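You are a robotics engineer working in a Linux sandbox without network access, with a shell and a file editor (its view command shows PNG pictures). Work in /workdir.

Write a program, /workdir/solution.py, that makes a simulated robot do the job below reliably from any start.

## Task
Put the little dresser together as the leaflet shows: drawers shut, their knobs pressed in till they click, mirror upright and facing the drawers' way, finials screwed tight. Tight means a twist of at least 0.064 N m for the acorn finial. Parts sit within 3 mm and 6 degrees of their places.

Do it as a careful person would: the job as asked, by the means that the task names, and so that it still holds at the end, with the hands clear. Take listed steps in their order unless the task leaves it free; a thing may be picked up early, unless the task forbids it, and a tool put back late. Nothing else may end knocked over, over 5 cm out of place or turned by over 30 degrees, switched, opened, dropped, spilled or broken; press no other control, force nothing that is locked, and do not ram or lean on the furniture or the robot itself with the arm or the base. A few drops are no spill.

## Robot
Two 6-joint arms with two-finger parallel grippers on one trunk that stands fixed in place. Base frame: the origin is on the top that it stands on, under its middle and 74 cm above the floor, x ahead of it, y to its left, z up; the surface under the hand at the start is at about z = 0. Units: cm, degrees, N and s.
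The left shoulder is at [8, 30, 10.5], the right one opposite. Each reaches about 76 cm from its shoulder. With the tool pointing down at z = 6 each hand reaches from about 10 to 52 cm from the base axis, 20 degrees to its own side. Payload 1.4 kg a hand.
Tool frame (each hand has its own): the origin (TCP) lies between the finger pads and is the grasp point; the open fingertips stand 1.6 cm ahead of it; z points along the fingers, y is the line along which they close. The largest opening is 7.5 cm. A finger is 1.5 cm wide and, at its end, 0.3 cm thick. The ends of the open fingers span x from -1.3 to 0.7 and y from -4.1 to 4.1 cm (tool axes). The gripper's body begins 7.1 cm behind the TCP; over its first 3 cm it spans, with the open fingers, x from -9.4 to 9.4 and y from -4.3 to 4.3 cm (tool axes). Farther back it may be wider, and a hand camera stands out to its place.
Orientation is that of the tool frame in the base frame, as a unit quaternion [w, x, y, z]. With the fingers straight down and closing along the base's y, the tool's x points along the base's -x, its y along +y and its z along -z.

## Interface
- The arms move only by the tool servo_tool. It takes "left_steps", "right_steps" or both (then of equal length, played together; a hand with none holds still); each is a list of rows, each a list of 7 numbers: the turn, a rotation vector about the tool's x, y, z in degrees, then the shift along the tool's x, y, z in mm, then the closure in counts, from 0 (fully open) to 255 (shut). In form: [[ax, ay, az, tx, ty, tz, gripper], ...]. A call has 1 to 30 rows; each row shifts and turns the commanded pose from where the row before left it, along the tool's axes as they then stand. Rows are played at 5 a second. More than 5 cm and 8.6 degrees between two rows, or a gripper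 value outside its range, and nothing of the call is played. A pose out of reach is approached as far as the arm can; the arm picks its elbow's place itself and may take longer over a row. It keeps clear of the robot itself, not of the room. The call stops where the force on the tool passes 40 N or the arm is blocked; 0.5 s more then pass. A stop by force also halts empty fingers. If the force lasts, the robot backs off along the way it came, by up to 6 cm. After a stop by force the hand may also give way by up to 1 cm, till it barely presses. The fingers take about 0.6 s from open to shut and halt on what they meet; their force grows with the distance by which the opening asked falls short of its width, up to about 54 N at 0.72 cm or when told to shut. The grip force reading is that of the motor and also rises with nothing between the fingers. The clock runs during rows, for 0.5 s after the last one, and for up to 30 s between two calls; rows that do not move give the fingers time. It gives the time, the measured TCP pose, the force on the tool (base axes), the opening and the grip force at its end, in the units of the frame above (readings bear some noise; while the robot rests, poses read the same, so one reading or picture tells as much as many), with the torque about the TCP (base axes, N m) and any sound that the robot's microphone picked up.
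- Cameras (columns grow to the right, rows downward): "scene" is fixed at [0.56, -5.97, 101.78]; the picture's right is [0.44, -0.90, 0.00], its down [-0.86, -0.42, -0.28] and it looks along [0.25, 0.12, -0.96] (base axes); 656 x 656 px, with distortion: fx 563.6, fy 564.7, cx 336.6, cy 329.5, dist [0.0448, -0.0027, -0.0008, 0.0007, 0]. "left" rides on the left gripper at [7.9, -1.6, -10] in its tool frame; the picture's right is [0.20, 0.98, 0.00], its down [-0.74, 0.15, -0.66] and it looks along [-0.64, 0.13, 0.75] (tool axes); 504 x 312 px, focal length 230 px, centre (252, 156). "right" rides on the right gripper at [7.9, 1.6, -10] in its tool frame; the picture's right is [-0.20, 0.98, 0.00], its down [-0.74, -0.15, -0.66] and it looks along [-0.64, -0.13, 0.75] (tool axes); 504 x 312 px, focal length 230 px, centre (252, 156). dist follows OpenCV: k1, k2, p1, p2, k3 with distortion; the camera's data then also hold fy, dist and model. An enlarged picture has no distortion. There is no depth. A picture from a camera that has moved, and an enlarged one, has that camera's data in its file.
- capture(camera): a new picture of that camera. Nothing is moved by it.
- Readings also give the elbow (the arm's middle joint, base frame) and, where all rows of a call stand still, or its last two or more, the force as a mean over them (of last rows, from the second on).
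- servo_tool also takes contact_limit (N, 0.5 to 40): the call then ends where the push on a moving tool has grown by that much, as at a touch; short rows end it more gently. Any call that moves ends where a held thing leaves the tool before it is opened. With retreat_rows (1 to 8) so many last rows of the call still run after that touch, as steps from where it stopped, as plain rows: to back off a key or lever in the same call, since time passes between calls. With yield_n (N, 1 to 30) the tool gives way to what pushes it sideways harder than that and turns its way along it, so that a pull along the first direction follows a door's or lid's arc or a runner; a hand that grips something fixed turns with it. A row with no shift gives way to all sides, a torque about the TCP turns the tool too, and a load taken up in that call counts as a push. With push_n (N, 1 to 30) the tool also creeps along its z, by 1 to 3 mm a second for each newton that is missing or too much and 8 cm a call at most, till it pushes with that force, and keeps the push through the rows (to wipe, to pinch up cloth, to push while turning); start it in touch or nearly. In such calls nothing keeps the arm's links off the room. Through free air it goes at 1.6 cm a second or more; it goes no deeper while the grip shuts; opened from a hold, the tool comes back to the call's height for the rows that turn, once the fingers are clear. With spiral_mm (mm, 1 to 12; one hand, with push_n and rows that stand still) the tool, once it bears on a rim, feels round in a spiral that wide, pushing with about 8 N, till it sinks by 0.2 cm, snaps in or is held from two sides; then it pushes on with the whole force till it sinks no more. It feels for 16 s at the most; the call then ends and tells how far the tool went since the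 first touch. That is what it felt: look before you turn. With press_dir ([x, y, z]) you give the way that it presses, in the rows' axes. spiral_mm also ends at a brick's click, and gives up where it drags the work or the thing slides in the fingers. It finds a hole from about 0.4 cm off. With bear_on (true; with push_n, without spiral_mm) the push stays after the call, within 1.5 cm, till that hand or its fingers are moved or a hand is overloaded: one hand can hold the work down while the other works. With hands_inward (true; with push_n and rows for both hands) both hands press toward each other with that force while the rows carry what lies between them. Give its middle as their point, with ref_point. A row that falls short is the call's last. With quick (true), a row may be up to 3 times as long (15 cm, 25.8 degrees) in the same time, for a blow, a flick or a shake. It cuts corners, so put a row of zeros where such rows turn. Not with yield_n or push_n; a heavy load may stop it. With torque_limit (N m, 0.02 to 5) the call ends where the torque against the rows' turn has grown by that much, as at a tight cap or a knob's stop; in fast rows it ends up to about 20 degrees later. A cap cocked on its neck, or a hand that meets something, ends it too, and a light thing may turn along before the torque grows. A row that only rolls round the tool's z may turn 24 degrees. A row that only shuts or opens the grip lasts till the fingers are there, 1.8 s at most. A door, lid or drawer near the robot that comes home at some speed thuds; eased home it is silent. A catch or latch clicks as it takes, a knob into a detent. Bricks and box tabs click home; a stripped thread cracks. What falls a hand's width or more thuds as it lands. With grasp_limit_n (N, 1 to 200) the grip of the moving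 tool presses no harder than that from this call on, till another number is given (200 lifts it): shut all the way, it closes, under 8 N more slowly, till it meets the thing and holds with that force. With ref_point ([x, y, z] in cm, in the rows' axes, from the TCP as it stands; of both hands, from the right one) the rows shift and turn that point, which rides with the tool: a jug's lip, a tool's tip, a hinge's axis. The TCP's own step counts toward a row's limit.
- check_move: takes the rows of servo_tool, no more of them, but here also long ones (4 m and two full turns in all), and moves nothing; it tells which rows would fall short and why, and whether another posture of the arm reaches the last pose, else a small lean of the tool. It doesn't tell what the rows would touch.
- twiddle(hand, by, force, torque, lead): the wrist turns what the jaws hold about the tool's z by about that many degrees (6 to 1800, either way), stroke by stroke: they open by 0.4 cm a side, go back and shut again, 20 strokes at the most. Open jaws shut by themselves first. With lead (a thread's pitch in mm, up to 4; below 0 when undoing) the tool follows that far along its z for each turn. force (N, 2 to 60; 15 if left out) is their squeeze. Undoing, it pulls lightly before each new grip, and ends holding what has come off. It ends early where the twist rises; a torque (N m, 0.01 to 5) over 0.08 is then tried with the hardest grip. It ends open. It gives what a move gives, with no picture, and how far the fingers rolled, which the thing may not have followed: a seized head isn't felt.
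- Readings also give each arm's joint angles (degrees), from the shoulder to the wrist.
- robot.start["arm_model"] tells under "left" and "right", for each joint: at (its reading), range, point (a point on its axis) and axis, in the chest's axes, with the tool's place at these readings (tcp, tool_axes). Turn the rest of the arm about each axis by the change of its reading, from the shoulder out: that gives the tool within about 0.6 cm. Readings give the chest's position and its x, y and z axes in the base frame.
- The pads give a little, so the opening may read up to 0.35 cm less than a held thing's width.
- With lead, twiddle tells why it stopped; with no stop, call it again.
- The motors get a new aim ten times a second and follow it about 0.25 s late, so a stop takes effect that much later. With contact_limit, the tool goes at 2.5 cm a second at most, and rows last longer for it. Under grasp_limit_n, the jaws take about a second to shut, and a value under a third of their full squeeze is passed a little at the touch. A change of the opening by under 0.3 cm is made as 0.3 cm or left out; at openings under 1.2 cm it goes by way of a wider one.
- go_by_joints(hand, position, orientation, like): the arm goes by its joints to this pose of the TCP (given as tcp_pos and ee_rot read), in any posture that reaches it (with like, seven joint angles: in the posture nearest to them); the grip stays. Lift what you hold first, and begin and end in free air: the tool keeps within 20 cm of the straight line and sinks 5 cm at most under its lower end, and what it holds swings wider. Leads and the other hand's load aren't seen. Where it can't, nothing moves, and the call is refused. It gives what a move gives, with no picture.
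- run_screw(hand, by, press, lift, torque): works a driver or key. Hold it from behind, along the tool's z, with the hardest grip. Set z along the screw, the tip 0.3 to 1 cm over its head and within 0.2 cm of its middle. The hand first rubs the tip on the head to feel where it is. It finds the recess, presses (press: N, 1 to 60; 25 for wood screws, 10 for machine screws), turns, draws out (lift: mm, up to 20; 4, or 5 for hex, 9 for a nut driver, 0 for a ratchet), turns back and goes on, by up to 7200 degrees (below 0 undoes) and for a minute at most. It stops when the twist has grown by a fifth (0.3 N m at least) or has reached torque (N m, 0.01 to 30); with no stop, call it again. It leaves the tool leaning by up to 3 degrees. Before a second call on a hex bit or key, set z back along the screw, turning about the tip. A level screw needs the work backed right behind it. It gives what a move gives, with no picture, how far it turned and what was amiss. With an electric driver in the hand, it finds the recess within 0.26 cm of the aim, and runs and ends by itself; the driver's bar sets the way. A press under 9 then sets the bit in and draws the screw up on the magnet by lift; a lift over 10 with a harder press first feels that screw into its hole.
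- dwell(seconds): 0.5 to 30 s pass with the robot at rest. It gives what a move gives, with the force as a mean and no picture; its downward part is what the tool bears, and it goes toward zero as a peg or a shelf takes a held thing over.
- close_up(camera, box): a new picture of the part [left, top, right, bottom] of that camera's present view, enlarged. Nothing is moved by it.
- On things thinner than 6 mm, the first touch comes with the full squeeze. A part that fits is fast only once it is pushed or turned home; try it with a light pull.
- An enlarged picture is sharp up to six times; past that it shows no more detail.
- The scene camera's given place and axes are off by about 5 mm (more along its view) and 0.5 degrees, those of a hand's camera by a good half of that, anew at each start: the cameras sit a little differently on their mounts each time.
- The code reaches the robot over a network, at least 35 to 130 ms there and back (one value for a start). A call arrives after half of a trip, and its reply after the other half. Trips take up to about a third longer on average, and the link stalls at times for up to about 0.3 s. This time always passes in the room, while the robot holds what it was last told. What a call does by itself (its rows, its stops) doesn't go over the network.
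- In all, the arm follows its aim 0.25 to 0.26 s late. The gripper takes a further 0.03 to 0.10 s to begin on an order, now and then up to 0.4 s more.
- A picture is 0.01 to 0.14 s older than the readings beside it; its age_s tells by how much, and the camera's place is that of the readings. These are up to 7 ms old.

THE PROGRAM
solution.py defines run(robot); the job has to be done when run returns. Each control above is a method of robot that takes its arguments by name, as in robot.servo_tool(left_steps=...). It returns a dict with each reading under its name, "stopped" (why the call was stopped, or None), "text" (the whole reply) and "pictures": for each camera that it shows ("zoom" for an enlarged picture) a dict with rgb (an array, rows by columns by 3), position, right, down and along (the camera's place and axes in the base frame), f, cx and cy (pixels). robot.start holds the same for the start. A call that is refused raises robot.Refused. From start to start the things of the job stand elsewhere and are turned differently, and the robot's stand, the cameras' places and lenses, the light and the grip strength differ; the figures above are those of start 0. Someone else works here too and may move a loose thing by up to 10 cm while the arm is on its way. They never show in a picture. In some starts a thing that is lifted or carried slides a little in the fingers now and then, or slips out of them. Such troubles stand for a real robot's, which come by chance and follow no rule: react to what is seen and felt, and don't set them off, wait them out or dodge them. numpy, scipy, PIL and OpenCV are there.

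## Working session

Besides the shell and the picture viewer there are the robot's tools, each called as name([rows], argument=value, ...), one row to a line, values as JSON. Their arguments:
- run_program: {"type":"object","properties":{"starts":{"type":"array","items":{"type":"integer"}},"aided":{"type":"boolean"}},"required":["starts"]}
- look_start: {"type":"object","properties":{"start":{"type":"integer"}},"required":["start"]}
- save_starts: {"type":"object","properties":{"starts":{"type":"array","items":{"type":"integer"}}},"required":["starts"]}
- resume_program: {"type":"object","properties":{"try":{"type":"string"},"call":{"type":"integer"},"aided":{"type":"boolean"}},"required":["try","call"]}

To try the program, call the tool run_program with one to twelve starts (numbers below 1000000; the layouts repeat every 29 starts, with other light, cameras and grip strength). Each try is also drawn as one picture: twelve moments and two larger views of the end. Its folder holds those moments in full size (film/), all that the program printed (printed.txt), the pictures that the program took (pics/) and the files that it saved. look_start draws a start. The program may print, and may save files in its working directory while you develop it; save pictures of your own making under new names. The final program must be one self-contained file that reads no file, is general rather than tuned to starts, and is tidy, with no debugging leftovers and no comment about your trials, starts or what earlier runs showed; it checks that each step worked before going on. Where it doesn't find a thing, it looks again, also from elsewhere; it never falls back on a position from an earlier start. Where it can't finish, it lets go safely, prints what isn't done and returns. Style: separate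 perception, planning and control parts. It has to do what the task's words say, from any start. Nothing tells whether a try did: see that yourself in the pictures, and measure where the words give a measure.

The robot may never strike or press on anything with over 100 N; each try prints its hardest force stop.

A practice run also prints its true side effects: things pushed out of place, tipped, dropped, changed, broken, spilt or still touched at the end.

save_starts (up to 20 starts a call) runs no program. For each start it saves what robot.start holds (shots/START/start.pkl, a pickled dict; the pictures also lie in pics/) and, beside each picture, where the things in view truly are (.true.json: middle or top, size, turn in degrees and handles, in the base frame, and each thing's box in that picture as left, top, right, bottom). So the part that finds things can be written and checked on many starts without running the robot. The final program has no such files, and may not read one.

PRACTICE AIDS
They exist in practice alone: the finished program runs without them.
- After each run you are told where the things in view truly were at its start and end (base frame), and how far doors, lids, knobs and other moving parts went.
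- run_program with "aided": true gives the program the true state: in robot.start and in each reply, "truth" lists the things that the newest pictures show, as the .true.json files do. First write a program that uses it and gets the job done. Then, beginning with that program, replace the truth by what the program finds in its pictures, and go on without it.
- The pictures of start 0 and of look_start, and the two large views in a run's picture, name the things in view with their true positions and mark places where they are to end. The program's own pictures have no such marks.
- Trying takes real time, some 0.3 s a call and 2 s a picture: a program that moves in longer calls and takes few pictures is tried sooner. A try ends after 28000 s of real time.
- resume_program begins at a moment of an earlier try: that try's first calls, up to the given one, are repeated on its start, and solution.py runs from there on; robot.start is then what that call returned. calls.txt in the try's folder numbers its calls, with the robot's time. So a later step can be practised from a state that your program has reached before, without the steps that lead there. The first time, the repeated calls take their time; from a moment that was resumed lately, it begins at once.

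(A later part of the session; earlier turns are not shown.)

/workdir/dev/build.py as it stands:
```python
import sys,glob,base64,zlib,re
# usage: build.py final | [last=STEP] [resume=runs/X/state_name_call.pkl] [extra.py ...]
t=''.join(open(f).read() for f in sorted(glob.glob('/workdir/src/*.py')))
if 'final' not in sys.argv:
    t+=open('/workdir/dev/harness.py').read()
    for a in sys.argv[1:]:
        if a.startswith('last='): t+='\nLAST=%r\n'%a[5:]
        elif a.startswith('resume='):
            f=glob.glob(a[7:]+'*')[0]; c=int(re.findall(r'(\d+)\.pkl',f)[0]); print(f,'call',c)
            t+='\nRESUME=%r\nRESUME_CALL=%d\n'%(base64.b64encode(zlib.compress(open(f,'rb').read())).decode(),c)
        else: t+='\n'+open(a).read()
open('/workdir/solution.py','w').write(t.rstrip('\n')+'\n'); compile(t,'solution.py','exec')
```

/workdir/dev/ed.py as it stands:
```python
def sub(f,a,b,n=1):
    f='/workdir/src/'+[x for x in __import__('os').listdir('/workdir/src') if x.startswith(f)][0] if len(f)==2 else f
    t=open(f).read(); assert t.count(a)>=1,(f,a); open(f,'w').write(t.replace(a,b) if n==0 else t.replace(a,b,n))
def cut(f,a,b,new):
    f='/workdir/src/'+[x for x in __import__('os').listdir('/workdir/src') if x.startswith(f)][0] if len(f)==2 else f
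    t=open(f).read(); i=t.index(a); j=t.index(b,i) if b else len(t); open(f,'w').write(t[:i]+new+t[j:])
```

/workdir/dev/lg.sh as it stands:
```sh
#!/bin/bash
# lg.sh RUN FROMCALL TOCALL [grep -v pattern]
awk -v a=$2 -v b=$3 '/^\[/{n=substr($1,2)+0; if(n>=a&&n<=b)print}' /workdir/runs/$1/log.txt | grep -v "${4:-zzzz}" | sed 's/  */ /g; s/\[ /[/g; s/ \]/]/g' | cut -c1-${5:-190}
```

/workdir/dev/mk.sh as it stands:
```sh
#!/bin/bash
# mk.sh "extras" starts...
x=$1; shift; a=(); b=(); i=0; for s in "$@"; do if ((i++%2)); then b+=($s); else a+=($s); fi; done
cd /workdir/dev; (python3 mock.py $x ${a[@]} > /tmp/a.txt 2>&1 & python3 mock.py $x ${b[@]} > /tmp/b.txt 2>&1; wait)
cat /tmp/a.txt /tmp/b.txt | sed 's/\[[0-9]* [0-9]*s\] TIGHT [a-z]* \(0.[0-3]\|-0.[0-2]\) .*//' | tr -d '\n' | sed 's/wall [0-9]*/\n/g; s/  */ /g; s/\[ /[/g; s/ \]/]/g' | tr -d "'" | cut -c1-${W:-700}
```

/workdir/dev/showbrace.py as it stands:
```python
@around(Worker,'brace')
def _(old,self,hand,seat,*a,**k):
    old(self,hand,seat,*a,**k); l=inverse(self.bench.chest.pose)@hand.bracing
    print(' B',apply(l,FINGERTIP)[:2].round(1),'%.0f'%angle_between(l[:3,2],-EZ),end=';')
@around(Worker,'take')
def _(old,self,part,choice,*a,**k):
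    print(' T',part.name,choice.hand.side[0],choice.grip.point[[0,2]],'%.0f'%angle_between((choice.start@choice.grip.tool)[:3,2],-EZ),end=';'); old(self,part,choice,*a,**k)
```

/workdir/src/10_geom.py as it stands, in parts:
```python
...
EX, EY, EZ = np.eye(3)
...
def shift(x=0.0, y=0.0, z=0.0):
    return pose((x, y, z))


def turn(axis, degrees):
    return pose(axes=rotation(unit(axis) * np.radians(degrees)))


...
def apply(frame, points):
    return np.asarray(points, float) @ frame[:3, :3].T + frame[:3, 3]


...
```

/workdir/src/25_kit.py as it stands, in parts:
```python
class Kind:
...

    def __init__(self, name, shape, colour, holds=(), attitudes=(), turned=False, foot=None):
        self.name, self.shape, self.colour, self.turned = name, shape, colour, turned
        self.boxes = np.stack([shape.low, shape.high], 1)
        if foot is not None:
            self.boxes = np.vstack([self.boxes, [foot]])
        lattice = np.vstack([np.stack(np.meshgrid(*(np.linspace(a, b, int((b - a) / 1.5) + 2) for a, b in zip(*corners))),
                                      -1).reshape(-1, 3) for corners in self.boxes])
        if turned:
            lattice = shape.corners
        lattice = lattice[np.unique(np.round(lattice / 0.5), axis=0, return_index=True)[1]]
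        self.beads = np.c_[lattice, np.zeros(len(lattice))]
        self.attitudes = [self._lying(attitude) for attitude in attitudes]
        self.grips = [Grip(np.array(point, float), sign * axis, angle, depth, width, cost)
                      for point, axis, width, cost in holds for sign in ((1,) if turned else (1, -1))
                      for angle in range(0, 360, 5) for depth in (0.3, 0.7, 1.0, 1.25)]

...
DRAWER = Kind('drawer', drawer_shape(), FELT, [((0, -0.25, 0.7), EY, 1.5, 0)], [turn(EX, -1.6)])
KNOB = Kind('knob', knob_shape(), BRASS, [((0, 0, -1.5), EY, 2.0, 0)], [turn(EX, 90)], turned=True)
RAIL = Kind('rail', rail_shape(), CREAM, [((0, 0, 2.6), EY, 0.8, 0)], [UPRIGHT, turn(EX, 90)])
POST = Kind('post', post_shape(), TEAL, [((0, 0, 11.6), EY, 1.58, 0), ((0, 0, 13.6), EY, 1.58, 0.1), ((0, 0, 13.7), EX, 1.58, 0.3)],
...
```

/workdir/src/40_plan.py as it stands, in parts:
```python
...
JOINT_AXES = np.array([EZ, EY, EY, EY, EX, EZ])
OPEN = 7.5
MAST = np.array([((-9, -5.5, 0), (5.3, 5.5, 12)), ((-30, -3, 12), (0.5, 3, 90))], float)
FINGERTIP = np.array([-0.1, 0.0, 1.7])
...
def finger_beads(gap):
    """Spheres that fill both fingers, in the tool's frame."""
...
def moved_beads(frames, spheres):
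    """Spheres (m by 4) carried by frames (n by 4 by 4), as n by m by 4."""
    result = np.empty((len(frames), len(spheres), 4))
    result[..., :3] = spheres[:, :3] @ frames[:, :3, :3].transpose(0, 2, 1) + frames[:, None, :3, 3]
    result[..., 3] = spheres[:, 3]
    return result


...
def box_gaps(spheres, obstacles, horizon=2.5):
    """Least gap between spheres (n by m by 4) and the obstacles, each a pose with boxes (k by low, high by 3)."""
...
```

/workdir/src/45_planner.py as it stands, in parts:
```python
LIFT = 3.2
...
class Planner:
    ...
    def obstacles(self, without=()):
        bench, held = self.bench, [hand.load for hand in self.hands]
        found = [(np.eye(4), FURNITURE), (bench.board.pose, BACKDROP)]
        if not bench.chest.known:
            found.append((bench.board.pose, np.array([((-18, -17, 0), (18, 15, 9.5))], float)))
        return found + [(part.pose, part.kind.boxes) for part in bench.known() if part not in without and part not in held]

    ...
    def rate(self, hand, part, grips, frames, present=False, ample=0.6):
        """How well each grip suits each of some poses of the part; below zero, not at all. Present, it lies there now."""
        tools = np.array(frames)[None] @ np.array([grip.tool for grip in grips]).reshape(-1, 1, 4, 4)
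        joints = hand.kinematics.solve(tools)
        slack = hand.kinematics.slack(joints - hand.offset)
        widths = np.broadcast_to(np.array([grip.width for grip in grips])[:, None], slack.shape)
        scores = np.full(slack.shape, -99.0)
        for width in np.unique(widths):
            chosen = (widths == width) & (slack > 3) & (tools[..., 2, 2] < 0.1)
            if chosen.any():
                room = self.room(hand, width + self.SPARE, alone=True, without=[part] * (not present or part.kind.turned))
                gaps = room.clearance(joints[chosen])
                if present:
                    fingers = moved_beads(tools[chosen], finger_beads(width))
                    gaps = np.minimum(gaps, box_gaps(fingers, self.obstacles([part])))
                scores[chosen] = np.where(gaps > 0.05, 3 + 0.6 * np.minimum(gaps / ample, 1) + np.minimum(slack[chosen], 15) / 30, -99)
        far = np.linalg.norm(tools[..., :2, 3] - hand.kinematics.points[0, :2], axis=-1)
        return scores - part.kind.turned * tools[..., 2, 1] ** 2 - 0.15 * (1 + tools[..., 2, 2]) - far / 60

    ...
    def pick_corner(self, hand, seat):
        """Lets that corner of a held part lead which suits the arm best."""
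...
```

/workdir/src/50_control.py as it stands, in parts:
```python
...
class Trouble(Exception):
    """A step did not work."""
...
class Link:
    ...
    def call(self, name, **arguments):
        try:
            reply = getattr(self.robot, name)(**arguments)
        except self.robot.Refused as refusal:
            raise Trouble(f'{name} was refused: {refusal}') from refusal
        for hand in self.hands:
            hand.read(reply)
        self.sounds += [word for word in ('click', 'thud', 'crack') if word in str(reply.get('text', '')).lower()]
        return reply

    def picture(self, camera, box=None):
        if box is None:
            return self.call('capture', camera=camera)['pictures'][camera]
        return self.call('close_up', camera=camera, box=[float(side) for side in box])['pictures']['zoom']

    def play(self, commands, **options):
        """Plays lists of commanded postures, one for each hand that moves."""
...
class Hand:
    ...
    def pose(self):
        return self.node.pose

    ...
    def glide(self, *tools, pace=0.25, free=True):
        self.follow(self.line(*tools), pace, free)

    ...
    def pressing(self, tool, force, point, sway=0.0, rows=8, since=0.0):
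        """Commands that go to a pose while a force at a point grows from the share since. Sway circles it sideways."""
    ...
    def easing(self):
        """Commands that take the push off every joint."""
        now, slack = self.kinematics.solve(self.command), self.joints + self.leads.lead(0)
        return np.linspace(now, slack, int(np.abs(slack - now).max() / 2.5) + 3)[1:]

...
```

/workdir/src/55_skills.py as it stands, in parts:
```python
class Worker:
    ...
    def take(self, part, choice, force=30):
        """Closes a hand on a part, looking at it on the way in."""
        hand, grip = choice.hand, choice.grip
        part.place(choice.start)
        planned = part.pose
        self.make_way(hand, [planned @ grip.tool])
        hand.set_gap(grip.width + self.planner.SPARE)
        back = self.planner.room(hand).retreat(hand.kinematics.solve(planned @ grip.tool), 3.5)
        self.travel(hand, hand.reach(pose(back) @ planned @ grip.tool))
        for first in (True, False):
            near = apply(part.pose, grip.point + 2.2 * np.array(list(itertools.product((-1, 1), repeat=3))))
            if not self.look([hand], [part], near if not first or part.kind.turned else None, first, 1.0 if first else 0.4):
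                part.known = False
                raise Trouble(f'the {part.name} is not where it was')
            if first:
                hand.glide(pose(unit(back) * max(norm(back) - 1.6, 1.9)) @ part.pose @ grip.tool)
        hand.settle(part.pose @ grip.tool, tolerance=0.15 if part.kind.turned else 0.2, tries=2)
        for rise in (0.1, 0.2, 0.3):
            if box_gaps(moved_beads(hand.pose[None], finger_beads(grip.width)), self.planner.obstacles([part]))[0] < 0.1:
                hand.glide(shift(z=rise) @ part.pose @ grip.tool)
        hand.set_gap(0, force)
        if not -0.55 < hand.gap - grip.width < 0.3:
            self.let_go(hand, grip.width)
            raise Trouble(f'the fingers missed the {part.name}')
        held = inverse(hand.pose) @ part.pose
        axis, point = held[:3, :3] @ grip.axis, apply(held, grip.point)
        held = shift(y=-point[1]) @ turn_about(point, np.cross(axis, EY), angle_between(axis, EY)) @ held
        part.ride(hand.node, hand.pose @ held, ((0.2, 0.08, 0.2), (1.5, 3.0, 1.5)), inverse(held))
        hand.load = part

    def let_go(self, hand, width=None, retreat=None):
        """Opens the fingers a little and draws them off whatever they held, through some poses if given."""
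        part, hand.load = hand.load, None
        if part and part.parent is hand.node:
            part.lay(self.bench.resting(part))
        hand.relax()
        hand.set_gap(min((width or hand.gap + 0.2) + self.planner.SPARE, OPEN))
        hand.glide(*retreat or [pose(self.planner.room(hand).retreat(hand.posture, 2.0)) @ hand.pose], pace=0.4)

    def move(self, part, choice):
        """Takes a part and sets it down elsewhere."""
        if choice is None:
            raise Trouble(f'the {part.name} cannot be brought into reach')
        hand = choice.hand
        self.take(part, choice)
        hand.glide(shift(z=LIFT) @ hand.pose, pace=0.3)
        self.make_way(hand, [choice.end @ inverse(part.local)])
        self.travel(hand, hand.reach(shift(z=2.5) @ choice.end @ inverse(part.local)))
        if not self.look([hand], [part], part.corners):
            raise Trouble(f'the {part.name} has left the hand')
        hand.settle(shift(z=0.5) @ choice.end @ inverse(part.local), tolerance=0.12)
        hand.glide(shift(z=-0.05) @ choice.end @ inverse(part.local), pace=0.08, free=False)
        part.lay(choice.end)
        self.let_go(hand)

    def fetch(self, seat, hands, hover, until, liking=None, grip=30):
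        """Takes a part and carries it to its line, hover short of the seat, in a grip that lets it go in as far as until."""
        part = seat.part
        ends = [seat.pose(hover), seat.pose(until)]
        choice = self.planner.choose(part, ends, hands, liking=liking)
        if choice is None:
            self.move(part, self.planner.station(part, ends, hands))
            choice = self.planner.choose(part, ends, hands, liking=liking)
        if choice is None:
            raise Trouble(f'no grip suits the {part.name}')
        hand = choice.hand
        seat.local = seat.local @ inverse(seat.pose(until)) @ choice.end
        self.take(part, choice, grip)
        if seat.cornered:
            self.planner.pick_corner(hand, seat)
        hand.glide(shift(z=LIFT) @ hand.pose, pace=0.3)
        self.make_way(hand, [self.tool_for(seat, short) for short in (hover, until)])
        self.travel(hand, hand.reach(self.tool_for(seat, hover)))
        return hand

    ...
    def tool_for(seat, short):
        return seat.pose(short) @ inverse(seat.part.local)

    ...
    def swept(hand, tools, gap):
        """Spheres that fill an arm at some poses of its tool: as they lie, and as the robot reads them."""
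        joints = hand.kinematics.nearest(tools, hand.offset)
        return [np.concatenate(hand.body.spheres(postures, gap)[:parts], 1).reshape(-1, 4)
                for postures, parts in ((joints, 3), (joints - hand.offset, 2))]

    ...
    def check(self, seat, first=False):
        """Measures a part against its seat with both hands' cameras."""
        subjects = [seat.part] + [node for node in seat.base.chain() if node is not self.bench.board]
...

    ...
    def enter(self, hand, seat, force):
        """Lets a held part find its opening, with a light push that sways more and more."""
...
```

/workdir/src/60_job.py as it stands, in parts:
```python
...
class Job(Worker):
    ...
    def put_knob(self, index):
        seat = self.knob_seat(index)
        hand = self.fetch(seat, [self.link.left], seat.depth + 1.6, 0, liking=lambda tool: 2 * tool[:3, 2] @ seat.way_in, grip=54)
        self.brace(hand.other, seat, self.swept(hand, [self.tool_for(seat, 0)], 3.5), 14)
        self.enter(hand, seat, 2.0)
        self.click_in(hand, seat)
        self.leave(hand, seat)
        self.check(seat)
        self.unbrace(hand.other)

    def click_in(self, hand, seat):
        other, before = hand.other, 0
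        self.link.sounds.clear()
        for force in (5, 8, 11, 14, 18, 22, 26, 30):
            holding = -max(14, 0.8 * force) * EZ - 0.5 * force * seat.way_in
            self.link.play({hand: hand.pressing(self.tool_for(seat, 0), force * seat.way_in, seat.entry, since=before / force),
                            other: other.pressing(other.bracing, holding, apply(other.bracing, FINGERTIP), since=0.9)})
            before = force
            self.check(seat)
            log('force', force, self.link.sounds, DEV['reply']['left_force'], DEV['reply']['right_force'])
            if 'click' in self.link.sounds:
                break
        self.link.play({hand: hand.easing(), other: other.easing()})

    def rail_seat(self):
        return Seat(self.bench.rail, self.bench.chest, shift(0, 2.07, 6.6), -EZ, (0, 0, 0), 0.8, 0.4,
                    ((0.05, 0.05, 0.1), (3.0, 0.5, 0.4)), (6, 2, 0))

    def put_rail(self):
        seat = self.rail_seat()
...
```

```bash
cd /workdir/dev; cat ed.py; cat > e1.py <<'EOF'
from ed import *
sub('25', "def __init__(self, name, shape, colour, holds=(), attitudes=(), turned=False, foot=None):",
    "def __init__(self, name, shape, colour, holds=(), attitudes=(), turned=False, foot=None, depths=(0.3, 0.7, 1.0, 1.25)):")
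sub('25', "for depth in (0.3, 0.7, 1.0, 1.25)]", "for depth in depths]")
sub('25', "[turn(EX, 90)], turned=True)\nRAIL", "[turn(EX, 90)], turned=True, depths=(1.42,))\nRAIL")
sub('45', "fingers = moved_beads(tools[chosen], finger_beads(width))", "fingers = moved_beads(tools[chosen], finger_beads(width - PAD_GIVE))")
sub('40', "OPEN = 7.5\n", "OPEN, PAD_GIVE = 7.5, 0.35\n")
sub('55', """        for rise in (0.1, 0.2, 0.3):
            if box_gaps(moved_beads(hand.pose[None], finger_beads(grip.width)), self.planner.obstacles([part]))[0] < 0.1:
                hand.glide(shift(z=rise) @ part.pose @ grip.tool)
""", """        for rise in (0.05, 0.1, 0.2, 0.3):
            shut = moved_beads(hand.pose[None], finger_beads(grip.width - PAD_GIVE))
            if box_gaps(shut, self.planner.obstacles([part]))[0] < 0.2:
                hand.glide(shift(z=rise) @ part.pose @ grip.tool)
""")
sub('55', """    def let_go(self, hand""", """    def lift(self, hand):
        \"\"\"Raises what a hand has taken, a little at first in case the fingers have caught something fixed.\"\"\"
        low = hand.pose
        hand.glide(shift(z=1.5) @ low, pace=0.2, free=False)
        if hand.pose[2, 3] < low[2, 3] + 0.5 and np.abs(hand.push).max() > 0.7:
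            name = hand.load.name
            self.let_go(hand)
            raise Trouble(f'the {name} would not lift')
        hand.glide(shift(z=LIFT) @ low, pace=0.3)

    def let_go(self, hand""")
sub('55', """        self.take(part, choice)
        hand.glide(shift(z=LIFT) @ hand.pose, pace=0.3)
""", """        self.take(part, choice)
        self.lift(hand)
""")
sub('55', """            self.planner.pick_corner(hand, seat)
        hand.glide(shift(z=LIFT) @ hand.pose, pace=0.3)
""", """            self.planner.pick_corner(hand, seat)
        self.lift(hand)
""")
sub('60', "self.swept(hand, [self.tool_for(seat, 0)], 3.5), 14)", "self.swept(hand, [self.tool_for(seat, 0)], 3.5), 22)")
sub('60', "holding = -max(14, 0.8 * force) * EZ - 0.5 * force * seat.way_in", "holding = -max(22, 1.2 * force) * EZ - max(force - 5, 0) * 0.8 * seat.way_in")
sub('60', "for force in (5, 8, 11, 14, 18, 22, 26, 30):", "for force in (4, 6, 8, 10, 12, 14, 17, 20, 23, 26):")
EOF
python3 e1.py; cd ..; dev/mk.sh "showbrace.py" 5 0 2>&1 | tail -20; ls runs/024_start5/*.pkl | grep state; ls runs/*/state_knob0*
```

```text
def sub(f,a,b,n=1):
    f='/workdir/src/'+[x for x in __import__('os').listdir('/workdir/src') if x.startswith(f)][0] if len(f)==2 else f
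    t=open(f).read(); assert t.count(a)>=1,(f,a); open(f,'w').write(t.replace(a,b) if n==0 else t.replace(a,b,n))
def cut(f,a,b,new):
    f='/workdir/src/'+[x for x in __import__('os').listdir('/workdir/src') if x.startswith(f)][0] if len(f)==2 else f
    t=open(f).read(); i=t.index(a); j=t.index(b,i) if b else len(t); open(f,'w').write(t[:i]+new+t[j:])
5 T chest r [8.8 8.35] 0; T drawer l [0. 0.7] 5; B [2.8 3.4] 28; T drawer l [0. 0.7] 2; B [-5.3 0.3] 22; T knob l [0. -1.5] 50; B [5.3 0.3] 14; T knob l [0. -1.5] 0; T knob l [0. -1.5] 50; B [-5.3 0.3] 14; T rail r [0. 2.6] 20; T post r [0. 11.6] 45; T post r [0. 11.6] 30;[197 449s] end pics 104 cpu 10 
 T chest l [-8.8 8.35] 0; T drawer l [0. 0.7] 2; B [5.3 4.5] 22; T drawer l [0. 0.7] 2; B [-5.3 0.3] 22; T knob l [0. -1.5] 50;[75 171s] TIGHT left 0.4 [settle, take, take] B [5.3 -1.5] 0; T knob l [0. -1.5] 5; T knob l [0. -1.5] 50;[113 257s] TIGHT left 0.4 [settle, take, take] B [-5.3 0.3] 10; T rail r [0. 2.6] 25; T post r [0. 11.6] 45; T post r [0. 11.6] 40;[196 455s] end pics 104 cpu 10 
runs/024_start5/state_chest_0.pkl
runs/024_start5/state_drawer0_12.pkl
runs/024_start5/state_drawer1_94.pkl
runs/024_start5/state_knob0_149.pkl
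runs/024_start5/state_survey_0.pkl
runs/018_start13/state_knob0_137.pkl
runs/019_start0/state_knob0_116.pkl
runs/019_start5/state_knob0_134.pkl
runs/021_start0/state_knob0_116.pkl
runs/022_start5/state_knob0_162.pkl
runs/023_start0/state_knob0_24.pkl
runs/023_start17/state_knob0_13.pkl
runs/023_start5/state_knob0_121.pkl
runs/024_start0/state_knob0_24.pkl
runs/024_start17/state_knob0_13.pkl
runs/024_start5/state_knob0_149.pkl
```

```bash
cd /workdir; python3 dev/build.py last=knob1 resume=runs/024_start5/state_knob0
```

```text
runs/024_start5/state_knob0_149.pkl call 149
```

resume_program(try="024_start5", call=149)

```text
start 5: the program ran to its end; ended at 318 s after 55 calls; force stops 0; side effects: mini chest is still touched; mini knob1 is still touched; picture: runs/025_start5/film.png
truly, at the start (base frame, cm): little teal chest middle [31.2, 1.8, 4.9], turned -84.0 degrees; little drawer middle [28.0, 20.3, 2.8], turned -92.0 degrees; little drawer middle [41.5, 19.9, 2.8], turned -92.0 degrees; scalloped rail middle [31.3, -23.7, 2.4], turned -92.0 degrees; mirror post middle [24.4, -18.1, 8.4], turned -92.0 degrees; mirror post middle [23.4, -23.6, 8.3], turned 88.0 degrees; arched mirror middle [39.3, -24.0, 7.8], turned -92.0 degrees; brass drawer knob middle [27.8, 31.4, 2.4], turned -92.0 degrees; brass drawer knob middle [35.7, 31.2, 2.4], turned -92.0 degrees; acorn finial middle [17.8, -29.3, 1.3], turned -119.0 degrees; acorn finial middle [30.7, -37.2, 1.3], turned -106.0 degrees; yellow t-shirt middle [63.9, 15.6, 3.5], its own corners (two of the hem, then the upper outer ends) [[66.3, 9.6, 0.1], [61.6, 14.7, 0.1], [65.0, 26.2, 0.1], [67.8, 18.0, 0.1]], the middle of its top edge [66.0, 17.2, 7.7], 17% lying open; dresser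 project board middle [34.5, -0.4, 1.4], turned -92.0 degrees; dresser leaflet middle [63.0, -14.7, 13.3], turned -89.0 degrees; armchair leaflet middle [49.5, -26.6, -21.2], turned 0.0 degrees
truly, at the end (base frame, cm): little teal chest middle [35.0, -0.2, 4.9], turned -92.0 degrees; little drawer middle [33.4, -5.4, 4.7], turned -92.0 degrees; little drawer middle [33.8, 5.1, 4.6], turned -92.0 degrees; scalloped rail middle [31.3, -23.7, 2.4], turned -92.0 degrees; mirror post middle [24.5, -18.1, 8.4], turned -92.0 degrees; mirror post middle [23.5, -23.4, 8.3], turned 88.0 degrees; arched mirror middle [39.3, -24.0, 7.8], turned -92.0 degrees; brass drawer knob middle [27.8, 31.4, 2.4], turned -92.0 degrees; brass drawer knob middle [27.5, -5.2, 4.7], turned -92.0 degrees; acorn finial middle [17.8, -29.3, 1.3], turned -112.0 degrees; acorn finial middle [30.7, -37.2, 1.3], turned -107.0 degrees; dresser project board middle [34.5, -0.4, 1.4], turned -92.0 degrees; dresser leaflet middle [63.0, -14.7, 13.3], turned -89.0 degrees; yellow t-shirt middle [63.9, 15.6, 3.5], its own corners (two of the hem, then the upper outer ends) [[66.3, 9.6, 0.1], [61.6, 14.7, 0.1], [65.0, 26.2, 0.1], [67.8, 18.0, 0.1]], the middle of its top edge [66.0, 17.2, 7.7], 17% lying open
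[202 317s] FAILED knob0 Blocked('a move was cut short: the arm would meet the other arm')
[202 317s] end pics 24 cpu 6 wall 199
```

```bash
cd /workdir; dev/lg.sh 025_start5 149 260 'measure' 220 | head -80
```

```text
[149 233s] == knob0
[149 233s] take knob left z [0.77 -0.02 -0.64] x [-0.64 0.02 -0.77] depth 1.42 score 7.51
[150 235s] gap left 3.4 None -> 3.4 0.1
[152 244s] travel left to [30.71 31.49 5.8] q [7. -40. 68. -78. -6. -5.] left [-0.02 1.13 -0.24 -0.51 -0.12 0.49] cpu 0.1
[155 247s] glide left want [-0.49 8.43 -0.75 -6.69 0.32 1.28] left [-0.52 -1.28 -0.44 0.31 0.22 0.01] err [0.26 -0.15 0.75]
[157 250s] glide left want [-1.28 5.88 -0.72 -6.16 0.9 0.38] left [0.64 -0.13 -0.02 -0.14 -0.77 -0.51] err [0.07 0.13 0.12]
[158 251s] glide left want [0.64 -0.13 -0.02 -0.14 -0.77 -0.51] left [0.03 0.86 0.01 -0.17 0.35 -0.01] err [-0.06 0.11 -0.35]
[159 252s] gap left 0 54 -> 1.83 58.4
[160 254s] glide left want [-0. -2.2 -2.75 4.95 0. 0.] left [-0.08 0.47 -0.17 0.03 -0.01 -0.01] err [0.03 -0.04 -0.1]
[161 256s] glide left want [-0.08 -1.39 -3.46 5.18 -0.01 -0.01] left [-0.27 0.46 -0.39 0.38 0.16 0.18] err [0.03 -0.09 -0.04]
[163 266s] travel left to [22.67 -5.13 6.18] q [-79. 16. 18. -49. 49. 69.] left [0.22 -0.4 0.65 -0.16 0.18 -0.36] cpu 0.2
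[164 273s] travel right to [32.63 -5.81 10.67] q [38. 23. -12. -18. 13. 18.] left [0.1 -0.67 -1.36 0.7 -0.15 0.85] cpu 0.0
[166 275s] glide right want [-0.07 -0.72 3.13 -3.67 -0.02 1.3] left [-0.07 -0.37 1.05 -0.98 0.01 0.51] err [0.03 -0.08 -0.24]
[167 278s] press right [-0. -0. -22.] () moved [0.05 -0.09 -0.04] turned [-0.2 -0.1 -0.2]
[171 278s] check knob in -2.14 aside [0.36 -0. -0.29] turn [-1.3 2.3 -0.]
[172 281s] glide left want [2.16 -1.64 3.29 -6.76 1.02 -6.08] left [0.1 -0.91 0.27 -0.37 0.84 -0.1] err [0.26 0.06 0.61]
[173 282s] glide left want [0.1 -0.91 0.27 -0.37 0.84 -0.1] left [-0.11 -0.16 0.07 -0.08 0.29 0.6] err [-0. -0.05 0.12]
[174 284s] glide left want [-0.11 -0.16 0.07 -0.08 0.29 0.6] left [-0.01 -0.05 -0.03 0.12 0.29 0.22] err [0.05 0.04 0.08]
[176 284s] check knob in -0.55 aside [0.1 -0. -0.09] turn [0.4 -1.6 0.3]
[177 286s] glide left want [1.86 -0.01 -1.01 0.3 -2.03 -1.22] left [0.24 0.02 -0.58 -0.11 -0.36 -0.07] err [0.15 -0.3 0.24]
[178 290s] press left [2. -0.1 -0.] (0.15, 14, np.int64(0)) moved [0.04 -0.06 -0.02] turned [1. 0.5 -0.5]
[179 294s] press left [2. -0.1 -0.] (0.35, 14, np.int64(1)) moved [-0.05 -0. 0.09] turned [0.5 0.5 -0.3]
[180 297s] press left [2. -0.1 -0.] (0.6, 14, 1) moved [0.59 -0.18 0.15] turned [-0.8 -0.1 0.5]
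[182 297s] check knob in 0.59 aside [-0.03 -0. -0.05] turn [0.1 -1.7 -0.8]
[186 301s] check knob in 0.76 aside [-0.04 -0. 0.] turn [0.3 -1.3 -0.9]
[186 301s] force 4 [] [-3.4, 5.5, -4.9] [1.5, 1.2, 21.2]
[189 304s] check knob in 0.82 aside [-0.03 -0. 0.02] turn [0.2 -1.1 -0.6]
[189 304s] force 6 [] [-5.5, 3.6, -3.6] [0.9, 1.1, 20.4]
[190 307s] REPLY ['heard: snap'] None ['heard']
[192 307s] check knob in 0.90 aside [-0. -0. -0.02] turn [0.3 -1.3 -0.6]
[192 307s] force 8 [] [-7.9, 2.0, -4.5] [2.9, 0.5, 21.7]
[195 310s] check knob in 0.90 aside [-0. 0. -0.02] turn [0.5 -1.2 -0.3]
[195 310s] force 10 [] [-8.6, 2.6, -6.1] [3.6, 0.6, 21.3]
[198 313s] check knob in 0.90 aside [-0. 0. -0.01] turn [0.2 -1.7 -0.3]
[198 313s] force 12 [] [-11.6, 7.0, -6.9] [3.9, -0.1, 18.8]
[201 316s] check knob in 0.92 aside [0. -0. -0.01] turn [0.3 -1.8 -0.3]
[201 316s] force 14 [] [-12.5, 3.0, -5.4] [5.2, -1.2, 19.2]
[202 317s] REPLY ['left hand out of reach, approached as far as the arm can: row 1 (row 1: the arm would meet the other arm; short by 0.4 cm and 1.0 degrees)'] None []
[202 317s] AIM ANEW left [4.35 0. -2.46 -3.45 11.14 0.] -> [3.28 0. -1.49 -2.59 9.32 0.]
[202 317s] AIM ANEW right [1.14 4.95 4.3 7.27 2.57 -0.28] -> [0.74 5.03 4.36 5.33 1.68 0.]
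[202 317s] FAILED knob0 Blocked('a move was cut short: the arm would meet the other arm')
[202 317s] Traceback (most recent call last):
[202 317s] end pics 24 cpu 6 wall 199
```

```bash
cd /workdir/dev; cat > e1.py <<'EOF'
from ed import *
sub('50', "        self.sounds += [word for word in ('click', 'thud', 'crack') if word in str(reply.get('text', '')).lower()]\n",
 "        self.sounds += re.findall(r'\\w+', str(reply.get('heard') or '').lower())\n")
sub('60', """        self.enter(hand, seat, 2.0)
        self.click_in(hand, seat)
""", """        self.link.sounds.clear()
        self.enter(hand, seat, 2.0)
        self.click_in(hand, seat)
""")
cut('60', "    def click_in(", "    def rail_seat", '''    def click_in(self, hand, seat):
        """Presses a knob harder and harder till it is heard. The other hand bears down and pushes back."""
        other, before = hand.other, 0
        for force in (5, 8, 11, 14, 17, 20, 24):
            if self.link.heard('snap', 'click'):
                break
            holding = -max(22, 10 + force) * EZ - 0.7 * max(force - 7, 0) * seat.way_in
            try:
                self.link.play({hand: hand.pressing(self.tool_for(seat, 0), force * seat.way_in, seat.entry, 0.05, 10, before / force),
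                                other: other.pressing(other.bracing, holding, apply(other.bracing, FINGERTIP), since=0.9)})
            except Blocked:
                break
            before = force
            self.check(seat)
        self.link.play({hand: hand.easing(), other: other.easing()})
        if not self.link.heard('snap', 'click'):
            raise Trouble('the knob did not click')

''')
sub('50', "    def picture(self, camera", """    def heard(self, *words):
        return any(word in self.sounds for word in words)

    def picture(self, camera""")
EOF
python3 e1.py; cd ..; python3 dev/build.py last=knob1 resume=runs/024_start5/state_knob0
```

```text
runs/024_start5/state_knob0_149.pkl call 149
```

resume_program(try="024_start5", call=149)

```text
start 5: the program ran to its end; ended at 443 s after 141 calls; force stops 0; side effects: none; picture: runs/026_start5/film.png
truly, at the start (base frame, cm): little teal chest middle [31.2, 1.8, 4.9], turned -84.0 degrees; little drawer middle [28.0, 20.3, 2.8], turned -92.0 degrees; little drawer middle [41.5, 19.9, 2.8], turned -92.0 degrees; scalloped rail middle [31.3, -23.7, 2.4], turned -92.0 degrees; mirror post middle [24.4, -18.1, 8.4], turned -92.0 degrees; mirror post middle [23.4, -23.6, 8.3], turned 88.0 degrees; arched mirror middle [39.3, -24.0, 7.8], turned -92.0 degrees; brass drawer knob middle [27.8, 31.4, 2.4], turned -92.0 degrees; brass drawer knob middle [35.7, 31.2, 2.4], turned -92.0 degrees; acorn finial middle [17.8, -29.3, 1.3], turned -119.0 degrees; acorn finial middle [30.7, -37.2, 1.3], turned -106.0 degrees; yellow t-shirt middle [63.9, 15.6, 3.5], its own corners (two of the hem, then the upper outer ends) [[66.3, 9.6, 0.1], [61.6, 14.7, 0.1], [65.0, 26.2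, 0.1], [67.8, 18.0, 0.1]], the middle of its top edge [66.0, 17.2, 7.7], 17% lying open; dresser project board middle [34.5, -0.4, 1.4], turned -92.0 degrees; dresser leaflet middle [63.0, -14.7, 13.3], turned -89.0 degrees; armchair leaflet middle [49.5, -26.6, -21.2], turned 0.0 degrees
truly, at the end (base frame, cm): little teal chest middle [35.0, -0.3, 4.9], turned -92.0 degrees; little drawer middle [33.4, -5.5, 4.6], turned -92.0 degrees; little drawer middle [33.8, 5.0, 4.6], turned -92.0 degrees; scalloped rail middle [31.3, -23.7, 2.4], turned -92.0 degrees; mirror post middle [24.5, -18.1, 8.4], turned -92.0 degrees; mirror post middle [23.5, -23.2, 8.3], turned 88.0 degrees; arched mirror middle [39.3, -24.0, 7.8], turned -92.0 degrees; brass drawer knob middle [27.8, 5.3, 4.6], turned -92.0 degrees; brass drawer knob middle [27.4, -5.3, 4.6], turned -92.0 degrees; acorn finial middle [17.8, -29.3, 1.3], turned -113.0 degrees; acorn finial middle [30.7, -37.2, 1.3], turned -106.0 degrees; dresser project board middle [34.5, -0.4, 1.4], turned -92.0 degrees; yellow t-shirt middle [63.9, 15.6, 3.5], its own corners (two of the hem, then the upper outer ends) [[66.3, 9.6, 0.1], [61.6, 14.7, 0.1], [65.0, 26.2, 0.1], [67.8, 18.0, 0.1]], the middle of its top edge [66.0, 17.2, 7.7], 17% lying open; dresser leaflet middle [63.0, -14.7, 13.3], turned -89.0 degrees
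[290 443s] end pics 55 cpu 14 wall 435
```

```bash
cd /workdir; dev/lg.sh 026_start5 178 300 'measure\|glide' 200 | head -70
```

```text
[178 287s] check knob in 0.77 aside [0.03 -0. -0.] turn [0. -1.2 -0.4]
[182 292s] check knob in 0.82 aside [0. -0. -0.05] turn [0.4 -0. 0.1]
[183 295s] REPLY ['heard: snap'] None ['heard']
[185 295s] check knob in 0.89 aside [0.01 -0. -0.03] turn [0.3 -1.4 0.2]
[188 299s] gap left 3.44 None -> 3.44 0.0
[191 301s] check knob in 0.90 aside [0. -0. -0.01] turn [-0.3 -0.8 -0.]
[193 305s] == knob1
[193 305s] take knob left z [-0. 0. -1.] x [-1. 0.03 0.] depth 1.42 score 6.65
[194 306s] gap left 3.4 None -> 3.44 0.0
[196 316s] travel left to [26.58 31.67 7.34] q [3. -3. 30. -26. 0. -5.] left [-0.06 -0.27 0.2 -0.49 -0.35 -0.07] cpu 0.2
[202 322s] gap left 0 30 -> 1.87 27.9
[205 327s] travel left to [34.56 31.38 5.96] q [2. 14. 13. -27. 0. -4.] left [-0.23 0.09 -0.56 0.51 0.24 0.2] cpu 0.0
[212 334s] gap left 3.47 None -> 3.46 0.1
[213 336s] take knob left z [0.77 -0.02 -0.64] x [-0.64 0.02 -0.77] depth 1.42 score 7.66
[214 337s] gap left 3.4 None -> 3.46 0.1
[215 341s] travel left to [30.93 31.5 5.91] q [7. -40. 68. -78. -6. -5.] left [-0.1 0.82 -0.14 0.1 -0.07 -0.04] cpu 0.0
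[222 348s] gap left 0 54 -> 1.84 57.6
[225 357s] travel left to [22.69 5.42 6.06] q [-74. -6. 43. -57. 47. 63.] left [0.11 0.32 -0.12 0.32 1.47 0.39] cpu 0.1
[225 357s] near limit right [45.3 45.3 -45.5 -3.9 25.2 12.3]
[226 360s] travel right to [31.39 4.9 12.76] q [47. 42. -40. -9. 21. 9.] left [0.04 0.71 1.61 -0.97 -0.19 0.1] cpu 0.0
[229 366s] press right [-0. -0. -22.] () moved [-0.14 -0.08 -0.17] turned [0.7 -0.5 -0.1]
[233 366s] check knob in -2.47 aside [0.33 -0. -0.2] turn [1.2 1. -0.2]
[236 369s] check knob in -0.40 aside [0.02 -0. 0.07] turn [-0.4 -0.8 0.2]
[238 376s] press left [2. -0.1 -0.] (0.15, 14, np.int64(0)) moved [0.01 0.07 -0.17] turned [1.1 0.4 -0.6]
[239 380s] press left [2. -0.1 -0.] (0.35, 14, np.int64(1)) moved [0.03 0. -0.17] turned [1.1 0.8 -0.7]
[240 383s] press left [2. -0.1 -0.] (0.6, 14, 1) moved [-0.05 0.09 0.02] turned [0.5 0.8 -0.3]
[242 383s] check knob in -0.02 aside [-0.35 -0. -0.25] turn [-0.1 -0.3 0.5]
[248 389s] check knob in -0.22 aside [-0.27 -0. -0.07] turn [-0.4 -0.5 0.3]
[253 393s] check knob in -0.35 aside [-0.07 -0. -0.11] turn [0.2 0.2 -0.1]
[256 395s] check knob in -0.35 aside [-0.05 -0. -0.03] turn [-0. 0.2 -0.1]
[258 402s] press left [2. -0.1 -0.] (0.15, 14, np.int64(0)) moved [0. 0.04 -0.27] turned [0.3 0.8 -0.8]
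[259 405s] press left [2. -0.1 -0.] (0.35, 14, np.int64(1)) moved [-0.04 0.07 -0.15] turned [0.4 0.9 -0.7]
[260 409s] press left [2. -0.1 -0.] (0.6, 14, 1) moved [0.03 0.05 0.05] turned [-0. 0.8 -0.3]
[262 409s] check knob in -0.03 aside [0.13 -0. -0.26] turn [0.3 0.4 -0.1]
[268 415s] check knob in -0.29 aside [0.01 -0. -0.02] turn [-0.4 -0.2 -0.3]
[270 421s] press left [2. -0.1 -0.] (0.15, 14, np.int64(0)) moved [0.51 0.01 0.1] turned [0.3 -0.7 0.2]
[272 421s] check knob in 0.52 aside [0.02 -0. 0.03] turn [0. -1.8 0.2]
[276 426s] check knob in 0.78 aside [-0. -0. -0.02] turn [0.4 -0.7 0.5]
[279 429s] check knob in 0.82 aside [-0.02 -0. -0.01] turn [0.4 -0.9 0.3]
[280 433s] REPLY ['heard: snap'] None ['heard']
[282 433s] check knob in 0.87 aside [-0.02 -0. -0.01] turn [0.2 -1.5 0.4]
[285 437s] gap left 3.43 None -> 3.43 0.1
[288 439s] check knob in 0.87 aside [0. -0. -0.01] turn [-0.3 -0.6 -0.]
[290 443s] end pics 55 cpu 14 wall 435
```

```bash
cd /workdir; ls runs/024_start0/state* runs/024_start17/state*; for r in 024_start0 024_start17; do grep -h "check post\|check rail\|== \|gap .* None\|REPLY" runs/$r/log.txt | sed 's/  */ /g' | grep -A2 -B2 "gap .* None" | grep -v "^--" | cut -c1-120; done; cat dev/ov.py | head -40; cat dev/ba2.py | head -30
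```

```text
runs/024_start0/state_chest_0.pkl
runs/024_start0/state_drawer0_24.pkl
runs/024_start0/state_drawer1_24.pkl
runs/024_start0/state_knob0_24.pkl
runs/024_start0/state_knob1_24.pkl
runs/024_start0/state_post0_90.pkl
runs/024_start0/state_post1_139.pkl
runs/024_start0/state_rail_24.pkl
runs/024_start0/state_survey_0.pkl
runs/024_start17/state_chest_0.pkl
runs/024_start17/state_drawer0_13.pkl
runs/024_start17/state_drawer1_13.pkl
runs/024_start17/state_knob0_13.pkl
runs/024_start17/state_knob1_13.pkl
runs/024_start17/state_post0_56.pkl
runs/024_start17/state_post1_101.pkl
runs/024_start17/state_rail_13.pkl
runs/024_start17/state_survey_0.pkl
[0 0s] == survey
[0 0s] == chest
[1 10s] gap left 4.359999999999999 None -> 4.4 0.0
[10 24s] gap left 4.6 None -> 4.7 0.0
[13 27s] gap left 4.359999999999999 None -> 4.4 0.0
[22 37s] gap left 4.6 None -> 4.7 0.1
[24 39s] == drawer0
[24 39s] == drawer1
[24 39s] == knob1
[24 39s] == rail
[25 41s] gap right 2.2 None -> 2.23 0.1
[41 75s] check rail in -1.93 aside [-0.04 0.02 0. ] turn [-0.9 0.5 0.4]
[46 82s] check rail in -0.64 aside [-0.33 0.43 -0. ] turn [6.6 2.5 0.1]
[79 127s] check rail in 0.62 aside [ 0.06 -0.04 -0. ] turn [ 0.7 -0.7 0.1]
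[84 132s] check rail in 0.85 aside [-0.05 -0.04 -0. ] turn [0.6 0.1 0.1]
[87 136s] gap right 2.32 None -> 2.33 0.1
[90 138s] check rail in 0.86 aside [-0.02 -0.01 0. ] turn [0. 0.1 0. ]
[90 138s] == post0
[91 140s] gap right 2.98 None -> 3.02 0.0
[106 167s] check post in -2.28 aside [ 0.08 -0.28 0. ] turn [0.2 0. 0.4]
[111 175s] check post in -0.14 aside [-0.22 -0.06 0. ] turn [3.8 4. 0.6]
[128 194s] check post in 0.99 aside [ 0.05 -0.06 0. ] turn [ 0.1 -0.3 0. ]
[133 201s] check post in 1.94 aside [ 0.01 -0.03 -0. ] turn [ 0.3 -0.2 0.2]
[136 205s] gap right 3.0999999999999996 None -> 3.1 0.1
[139 207s] check post in 1.94 aside [ 0. -0.01 0. ] turn [-0.2 -0.1 0.4]
[139 207s] == post1
[140 209s] gap right 2.98 None -> 3.1 0.1
[155 243s] check post in -2.29 aside [-0.23 -0.19 0. ] turn [-0.4 -0.6 0.4]
[160 249s] check post in -0.19 aside [-0.22 -0.02 0. ] turn [-3.3 -3.8 -0.1]
[192 291s] check post in 1.14 aside [-0.06 -0.21 0. ] turn [ 0.6 -0.3 -1. ]
[197 298s] check post in 1.94 aside [-0.04 -0.19 0. ] turn [ 0.6 0.2 -0.2]
[200 302s] gap right 3.0999999999999996 None -> 3.1 0.1
[203 304s] check post in 1.92 aside [-0. 0. -0.] turn [ 0.2 0.1 -0.3]
[0 0s] == survey
[0 0s] == chest
[1 9s] gap left 4.359999999999999 None -> 4.39 0.1
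[11 27s] gap left 4.59 None -> 4.59 0.0
[13 28s] == drawer0
[13 28s] == drawer1
[13 28s] == knob1
[13 28s] == rail
[14 30s] gap right 2.2 None -> 2.21 0.0
[29 60s] check rail in -1.79 aside [0. 0.61 0. ] turn [ 0. -0.3 1. ]
[34 67s] check rail in -0.28 aside [ 0.12 0.26 -0. ] turn [ 6. 1.6 -0.3]
[45 79s] check rail in 0.58 aside [ 0.05 -0.04 -0. ] turn [ 0.3 0.1 -0. ]
[50 85s] check rail in 0.81 aside [ 0.05 -0.03 0. ] turn [ 0.5 -0.1 -0.1]
[53 88s] gap right 2.34 None -> 2.43 0.0
[56 90s] check rail in 0.82 aside [ 0.03 -0.01 -0. ] turn [0.5 0. 0.1]
[56 90s] == post0
[57 92s] gap right 2.98 None -> 3.02 0.0
[71 116s] check post in -1.80 aside [ 0.37 0.27 -0. ] turn [0.1 0.1 0.3]
[76 123s] check post in -0.33 aside [-0.07 0.02 -0. ] turn [3.9 3.9 0.2]
[90 144s] check post in 0.52 aside [ 0.09 -0.01 -0. ] turn [ 0.2 -0.4 -0. ]
[95 151s] check post in 1.93 aside [ 0.06 -0.03 -0. ] turn [ 0.3 -0.2 -0.2]
[98 155s] gap right 3.11 None -> 3.11 0.0
[101 157s] check post in 1.93 aside [ 0.01 -0.01 -0. ] turn [0.1 0.3 0.1]
[101 157s] == post1
[102 158s] gap right 2.98 None -> 3.11 0.0
[116 183s] check post in -1.66 aside [ 0.35 0.14 -0. ] turn [-1.1 0.2 -1.1]
[121 188s] check post in -0.43 aside [ 0.03 -0.14 -0. ] turn [-3.9 -4. 0.1]
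[179 271s] check post in 1.10 aside [ 0.16 -0.06 -0. ] turn [ 0.6 0.3 -0.1]
[184 278s] check post in 1.95 aside [-0. -0. -0.] turn [-0.1 -0.2 -0.1]
[187 282s] gap right 3.09 None -> 3.1 0.2
[190 283s] check post in 1.96 aside [ 0. -0. -0.] turn [-0.1 -0.3 -0.1]
from lib import *
# ov.py RUN CALL[,CALL..] [up] [cols] [raw]
DEV['verbose']=True
ims=[]; up=float(sys.argv[3]) if len(sys.argv)>3 else 1
for c in sys.argv[2].split(','):
    job,views,subs=load_measure(sys.argv[1],int(c)); B=job.bench
    B.measure(views,subs)
    for v in views:
        im=cv2.resize(v.rgb,None,fx=up,fy=up,interpolation=cv2.INTER_CUBIC)
        if 'raw' not in sys.argv: im=draw(v,B.known(),B.scene(),up,im)
        cv2.putText(im,v.meta['file'],(3,12),0,0.45,(0,255,255)); ims.append(im)
mont(ims,int(sys.argv[4]) if len(sys.argv)>4 else 2,'/workdir/dev/m.png')
from lib import *
def chest_m(D):
    g=D.get
    ys=(g('ty0'),g('ty1'))
    row=span(g('sly'),g('cy')); hole=span(g('si'),g('scy')); zs=(g('slz'),g('tz')); a,b=span(g('si'),g('sx'))
    p=walls(span(a),ys,span(g('slx')),row,zs,TEAL)
    for s in (-1,1): p+=walls(sorted((s*(a-0.3),s*g('tx'))),ys,sorted((s*a,s*b)),hole,zs,TEAL)
    p+=box(span(g('tx')),ys,(g('z1'),g('slz')),TEAL)
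    by=(g('fy'),g('by'))
    p+=box(span(g('bx')),by,(g('zb'),g('z0')),TEAL)
    for xs in ((-g('bx'),-g('ox')),span(g('ix')),(g('ox'),g('bx'))): p+=box(xs,by,(g('z0'),g('z1')),TEAL)
    p+=box(span(g('bx')),(4.8,g('by')),(g('z0'),g('z1')),TEAL)
    for x in (-g('sx'),g('sx')): p+=walls(span(g('so'),x),span(g('so'),g('scy')),span(g('si'),x),span(g('si'),g('scy')),(g('tz'),g('sz')),TEAL)
    return Shape(p)
CH=dict(tx=11.39,ty0=-5.64,ty1=5.64,slx=6.05,sly=0.45,cy=2.12,scy=2.12,slz=6.6,tz=7.4,z1=6.1,fy=-5.64,by=5.3,bx=11.0,zb=1.22,z0=1.9,ox=10.22,ix=0.38,sx=8.8,so=1.48,si=0.62,sz=8.59)
def drawer_m(D):
    g=D.get
    p=box(span(g('px')),(-g('pt'),0),(g('pz0'),g('pz1')),CREAM)
    for s in (-1,1):
        o=np.array([(g('ix'),0),(g('ox'),0),(g('ox'),g('cy')),(g('cx'),g('L')),(g('ix'),g('L'))])*(s,1)
        p+=prism(o,2,g('z0'),g('z1'),WOOD)
    p+=box(span(g('ix')),(0,g('fw')),(g('z0'),g('fwz')),WOOD)+box(span(g('ix')),(g('b0'),g('b1')),(g('z0'),g('bz')),WOOD)
    p+=box(span(g('ix')),(g('fw'),g('b0')),(g('z0'),g('fz')),FELT)
    return Shape(p+lathe([(g('hr'),0),(g('hr'),4e-3)],DARK,shift(0,-g('pt'),g('hz'))@turn(EX,90),12))
DR=dict(px=5.19,pt=0.99,pz0=-2.3,pz1=2.3,ix=4.32,ox=4.82,cy=9.25,cx=4.64,L=9.6,z0=-1.96,z1=1.93,fw=0.4,fwz=1.93,b0=9.1,b1=9.6,bz=1.6,fz=-1.46,hr=0.32,hz=0.1)
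def gather(kind,runs):
    obs=[]
    for run,calls in runs:
        for c in calls or [int(os.path.basename(f)[1:5]) for f in sorted(glob.glob(f'/workdir/runs/{run}/m*.pkl'))]:
            if c==0: continue
```

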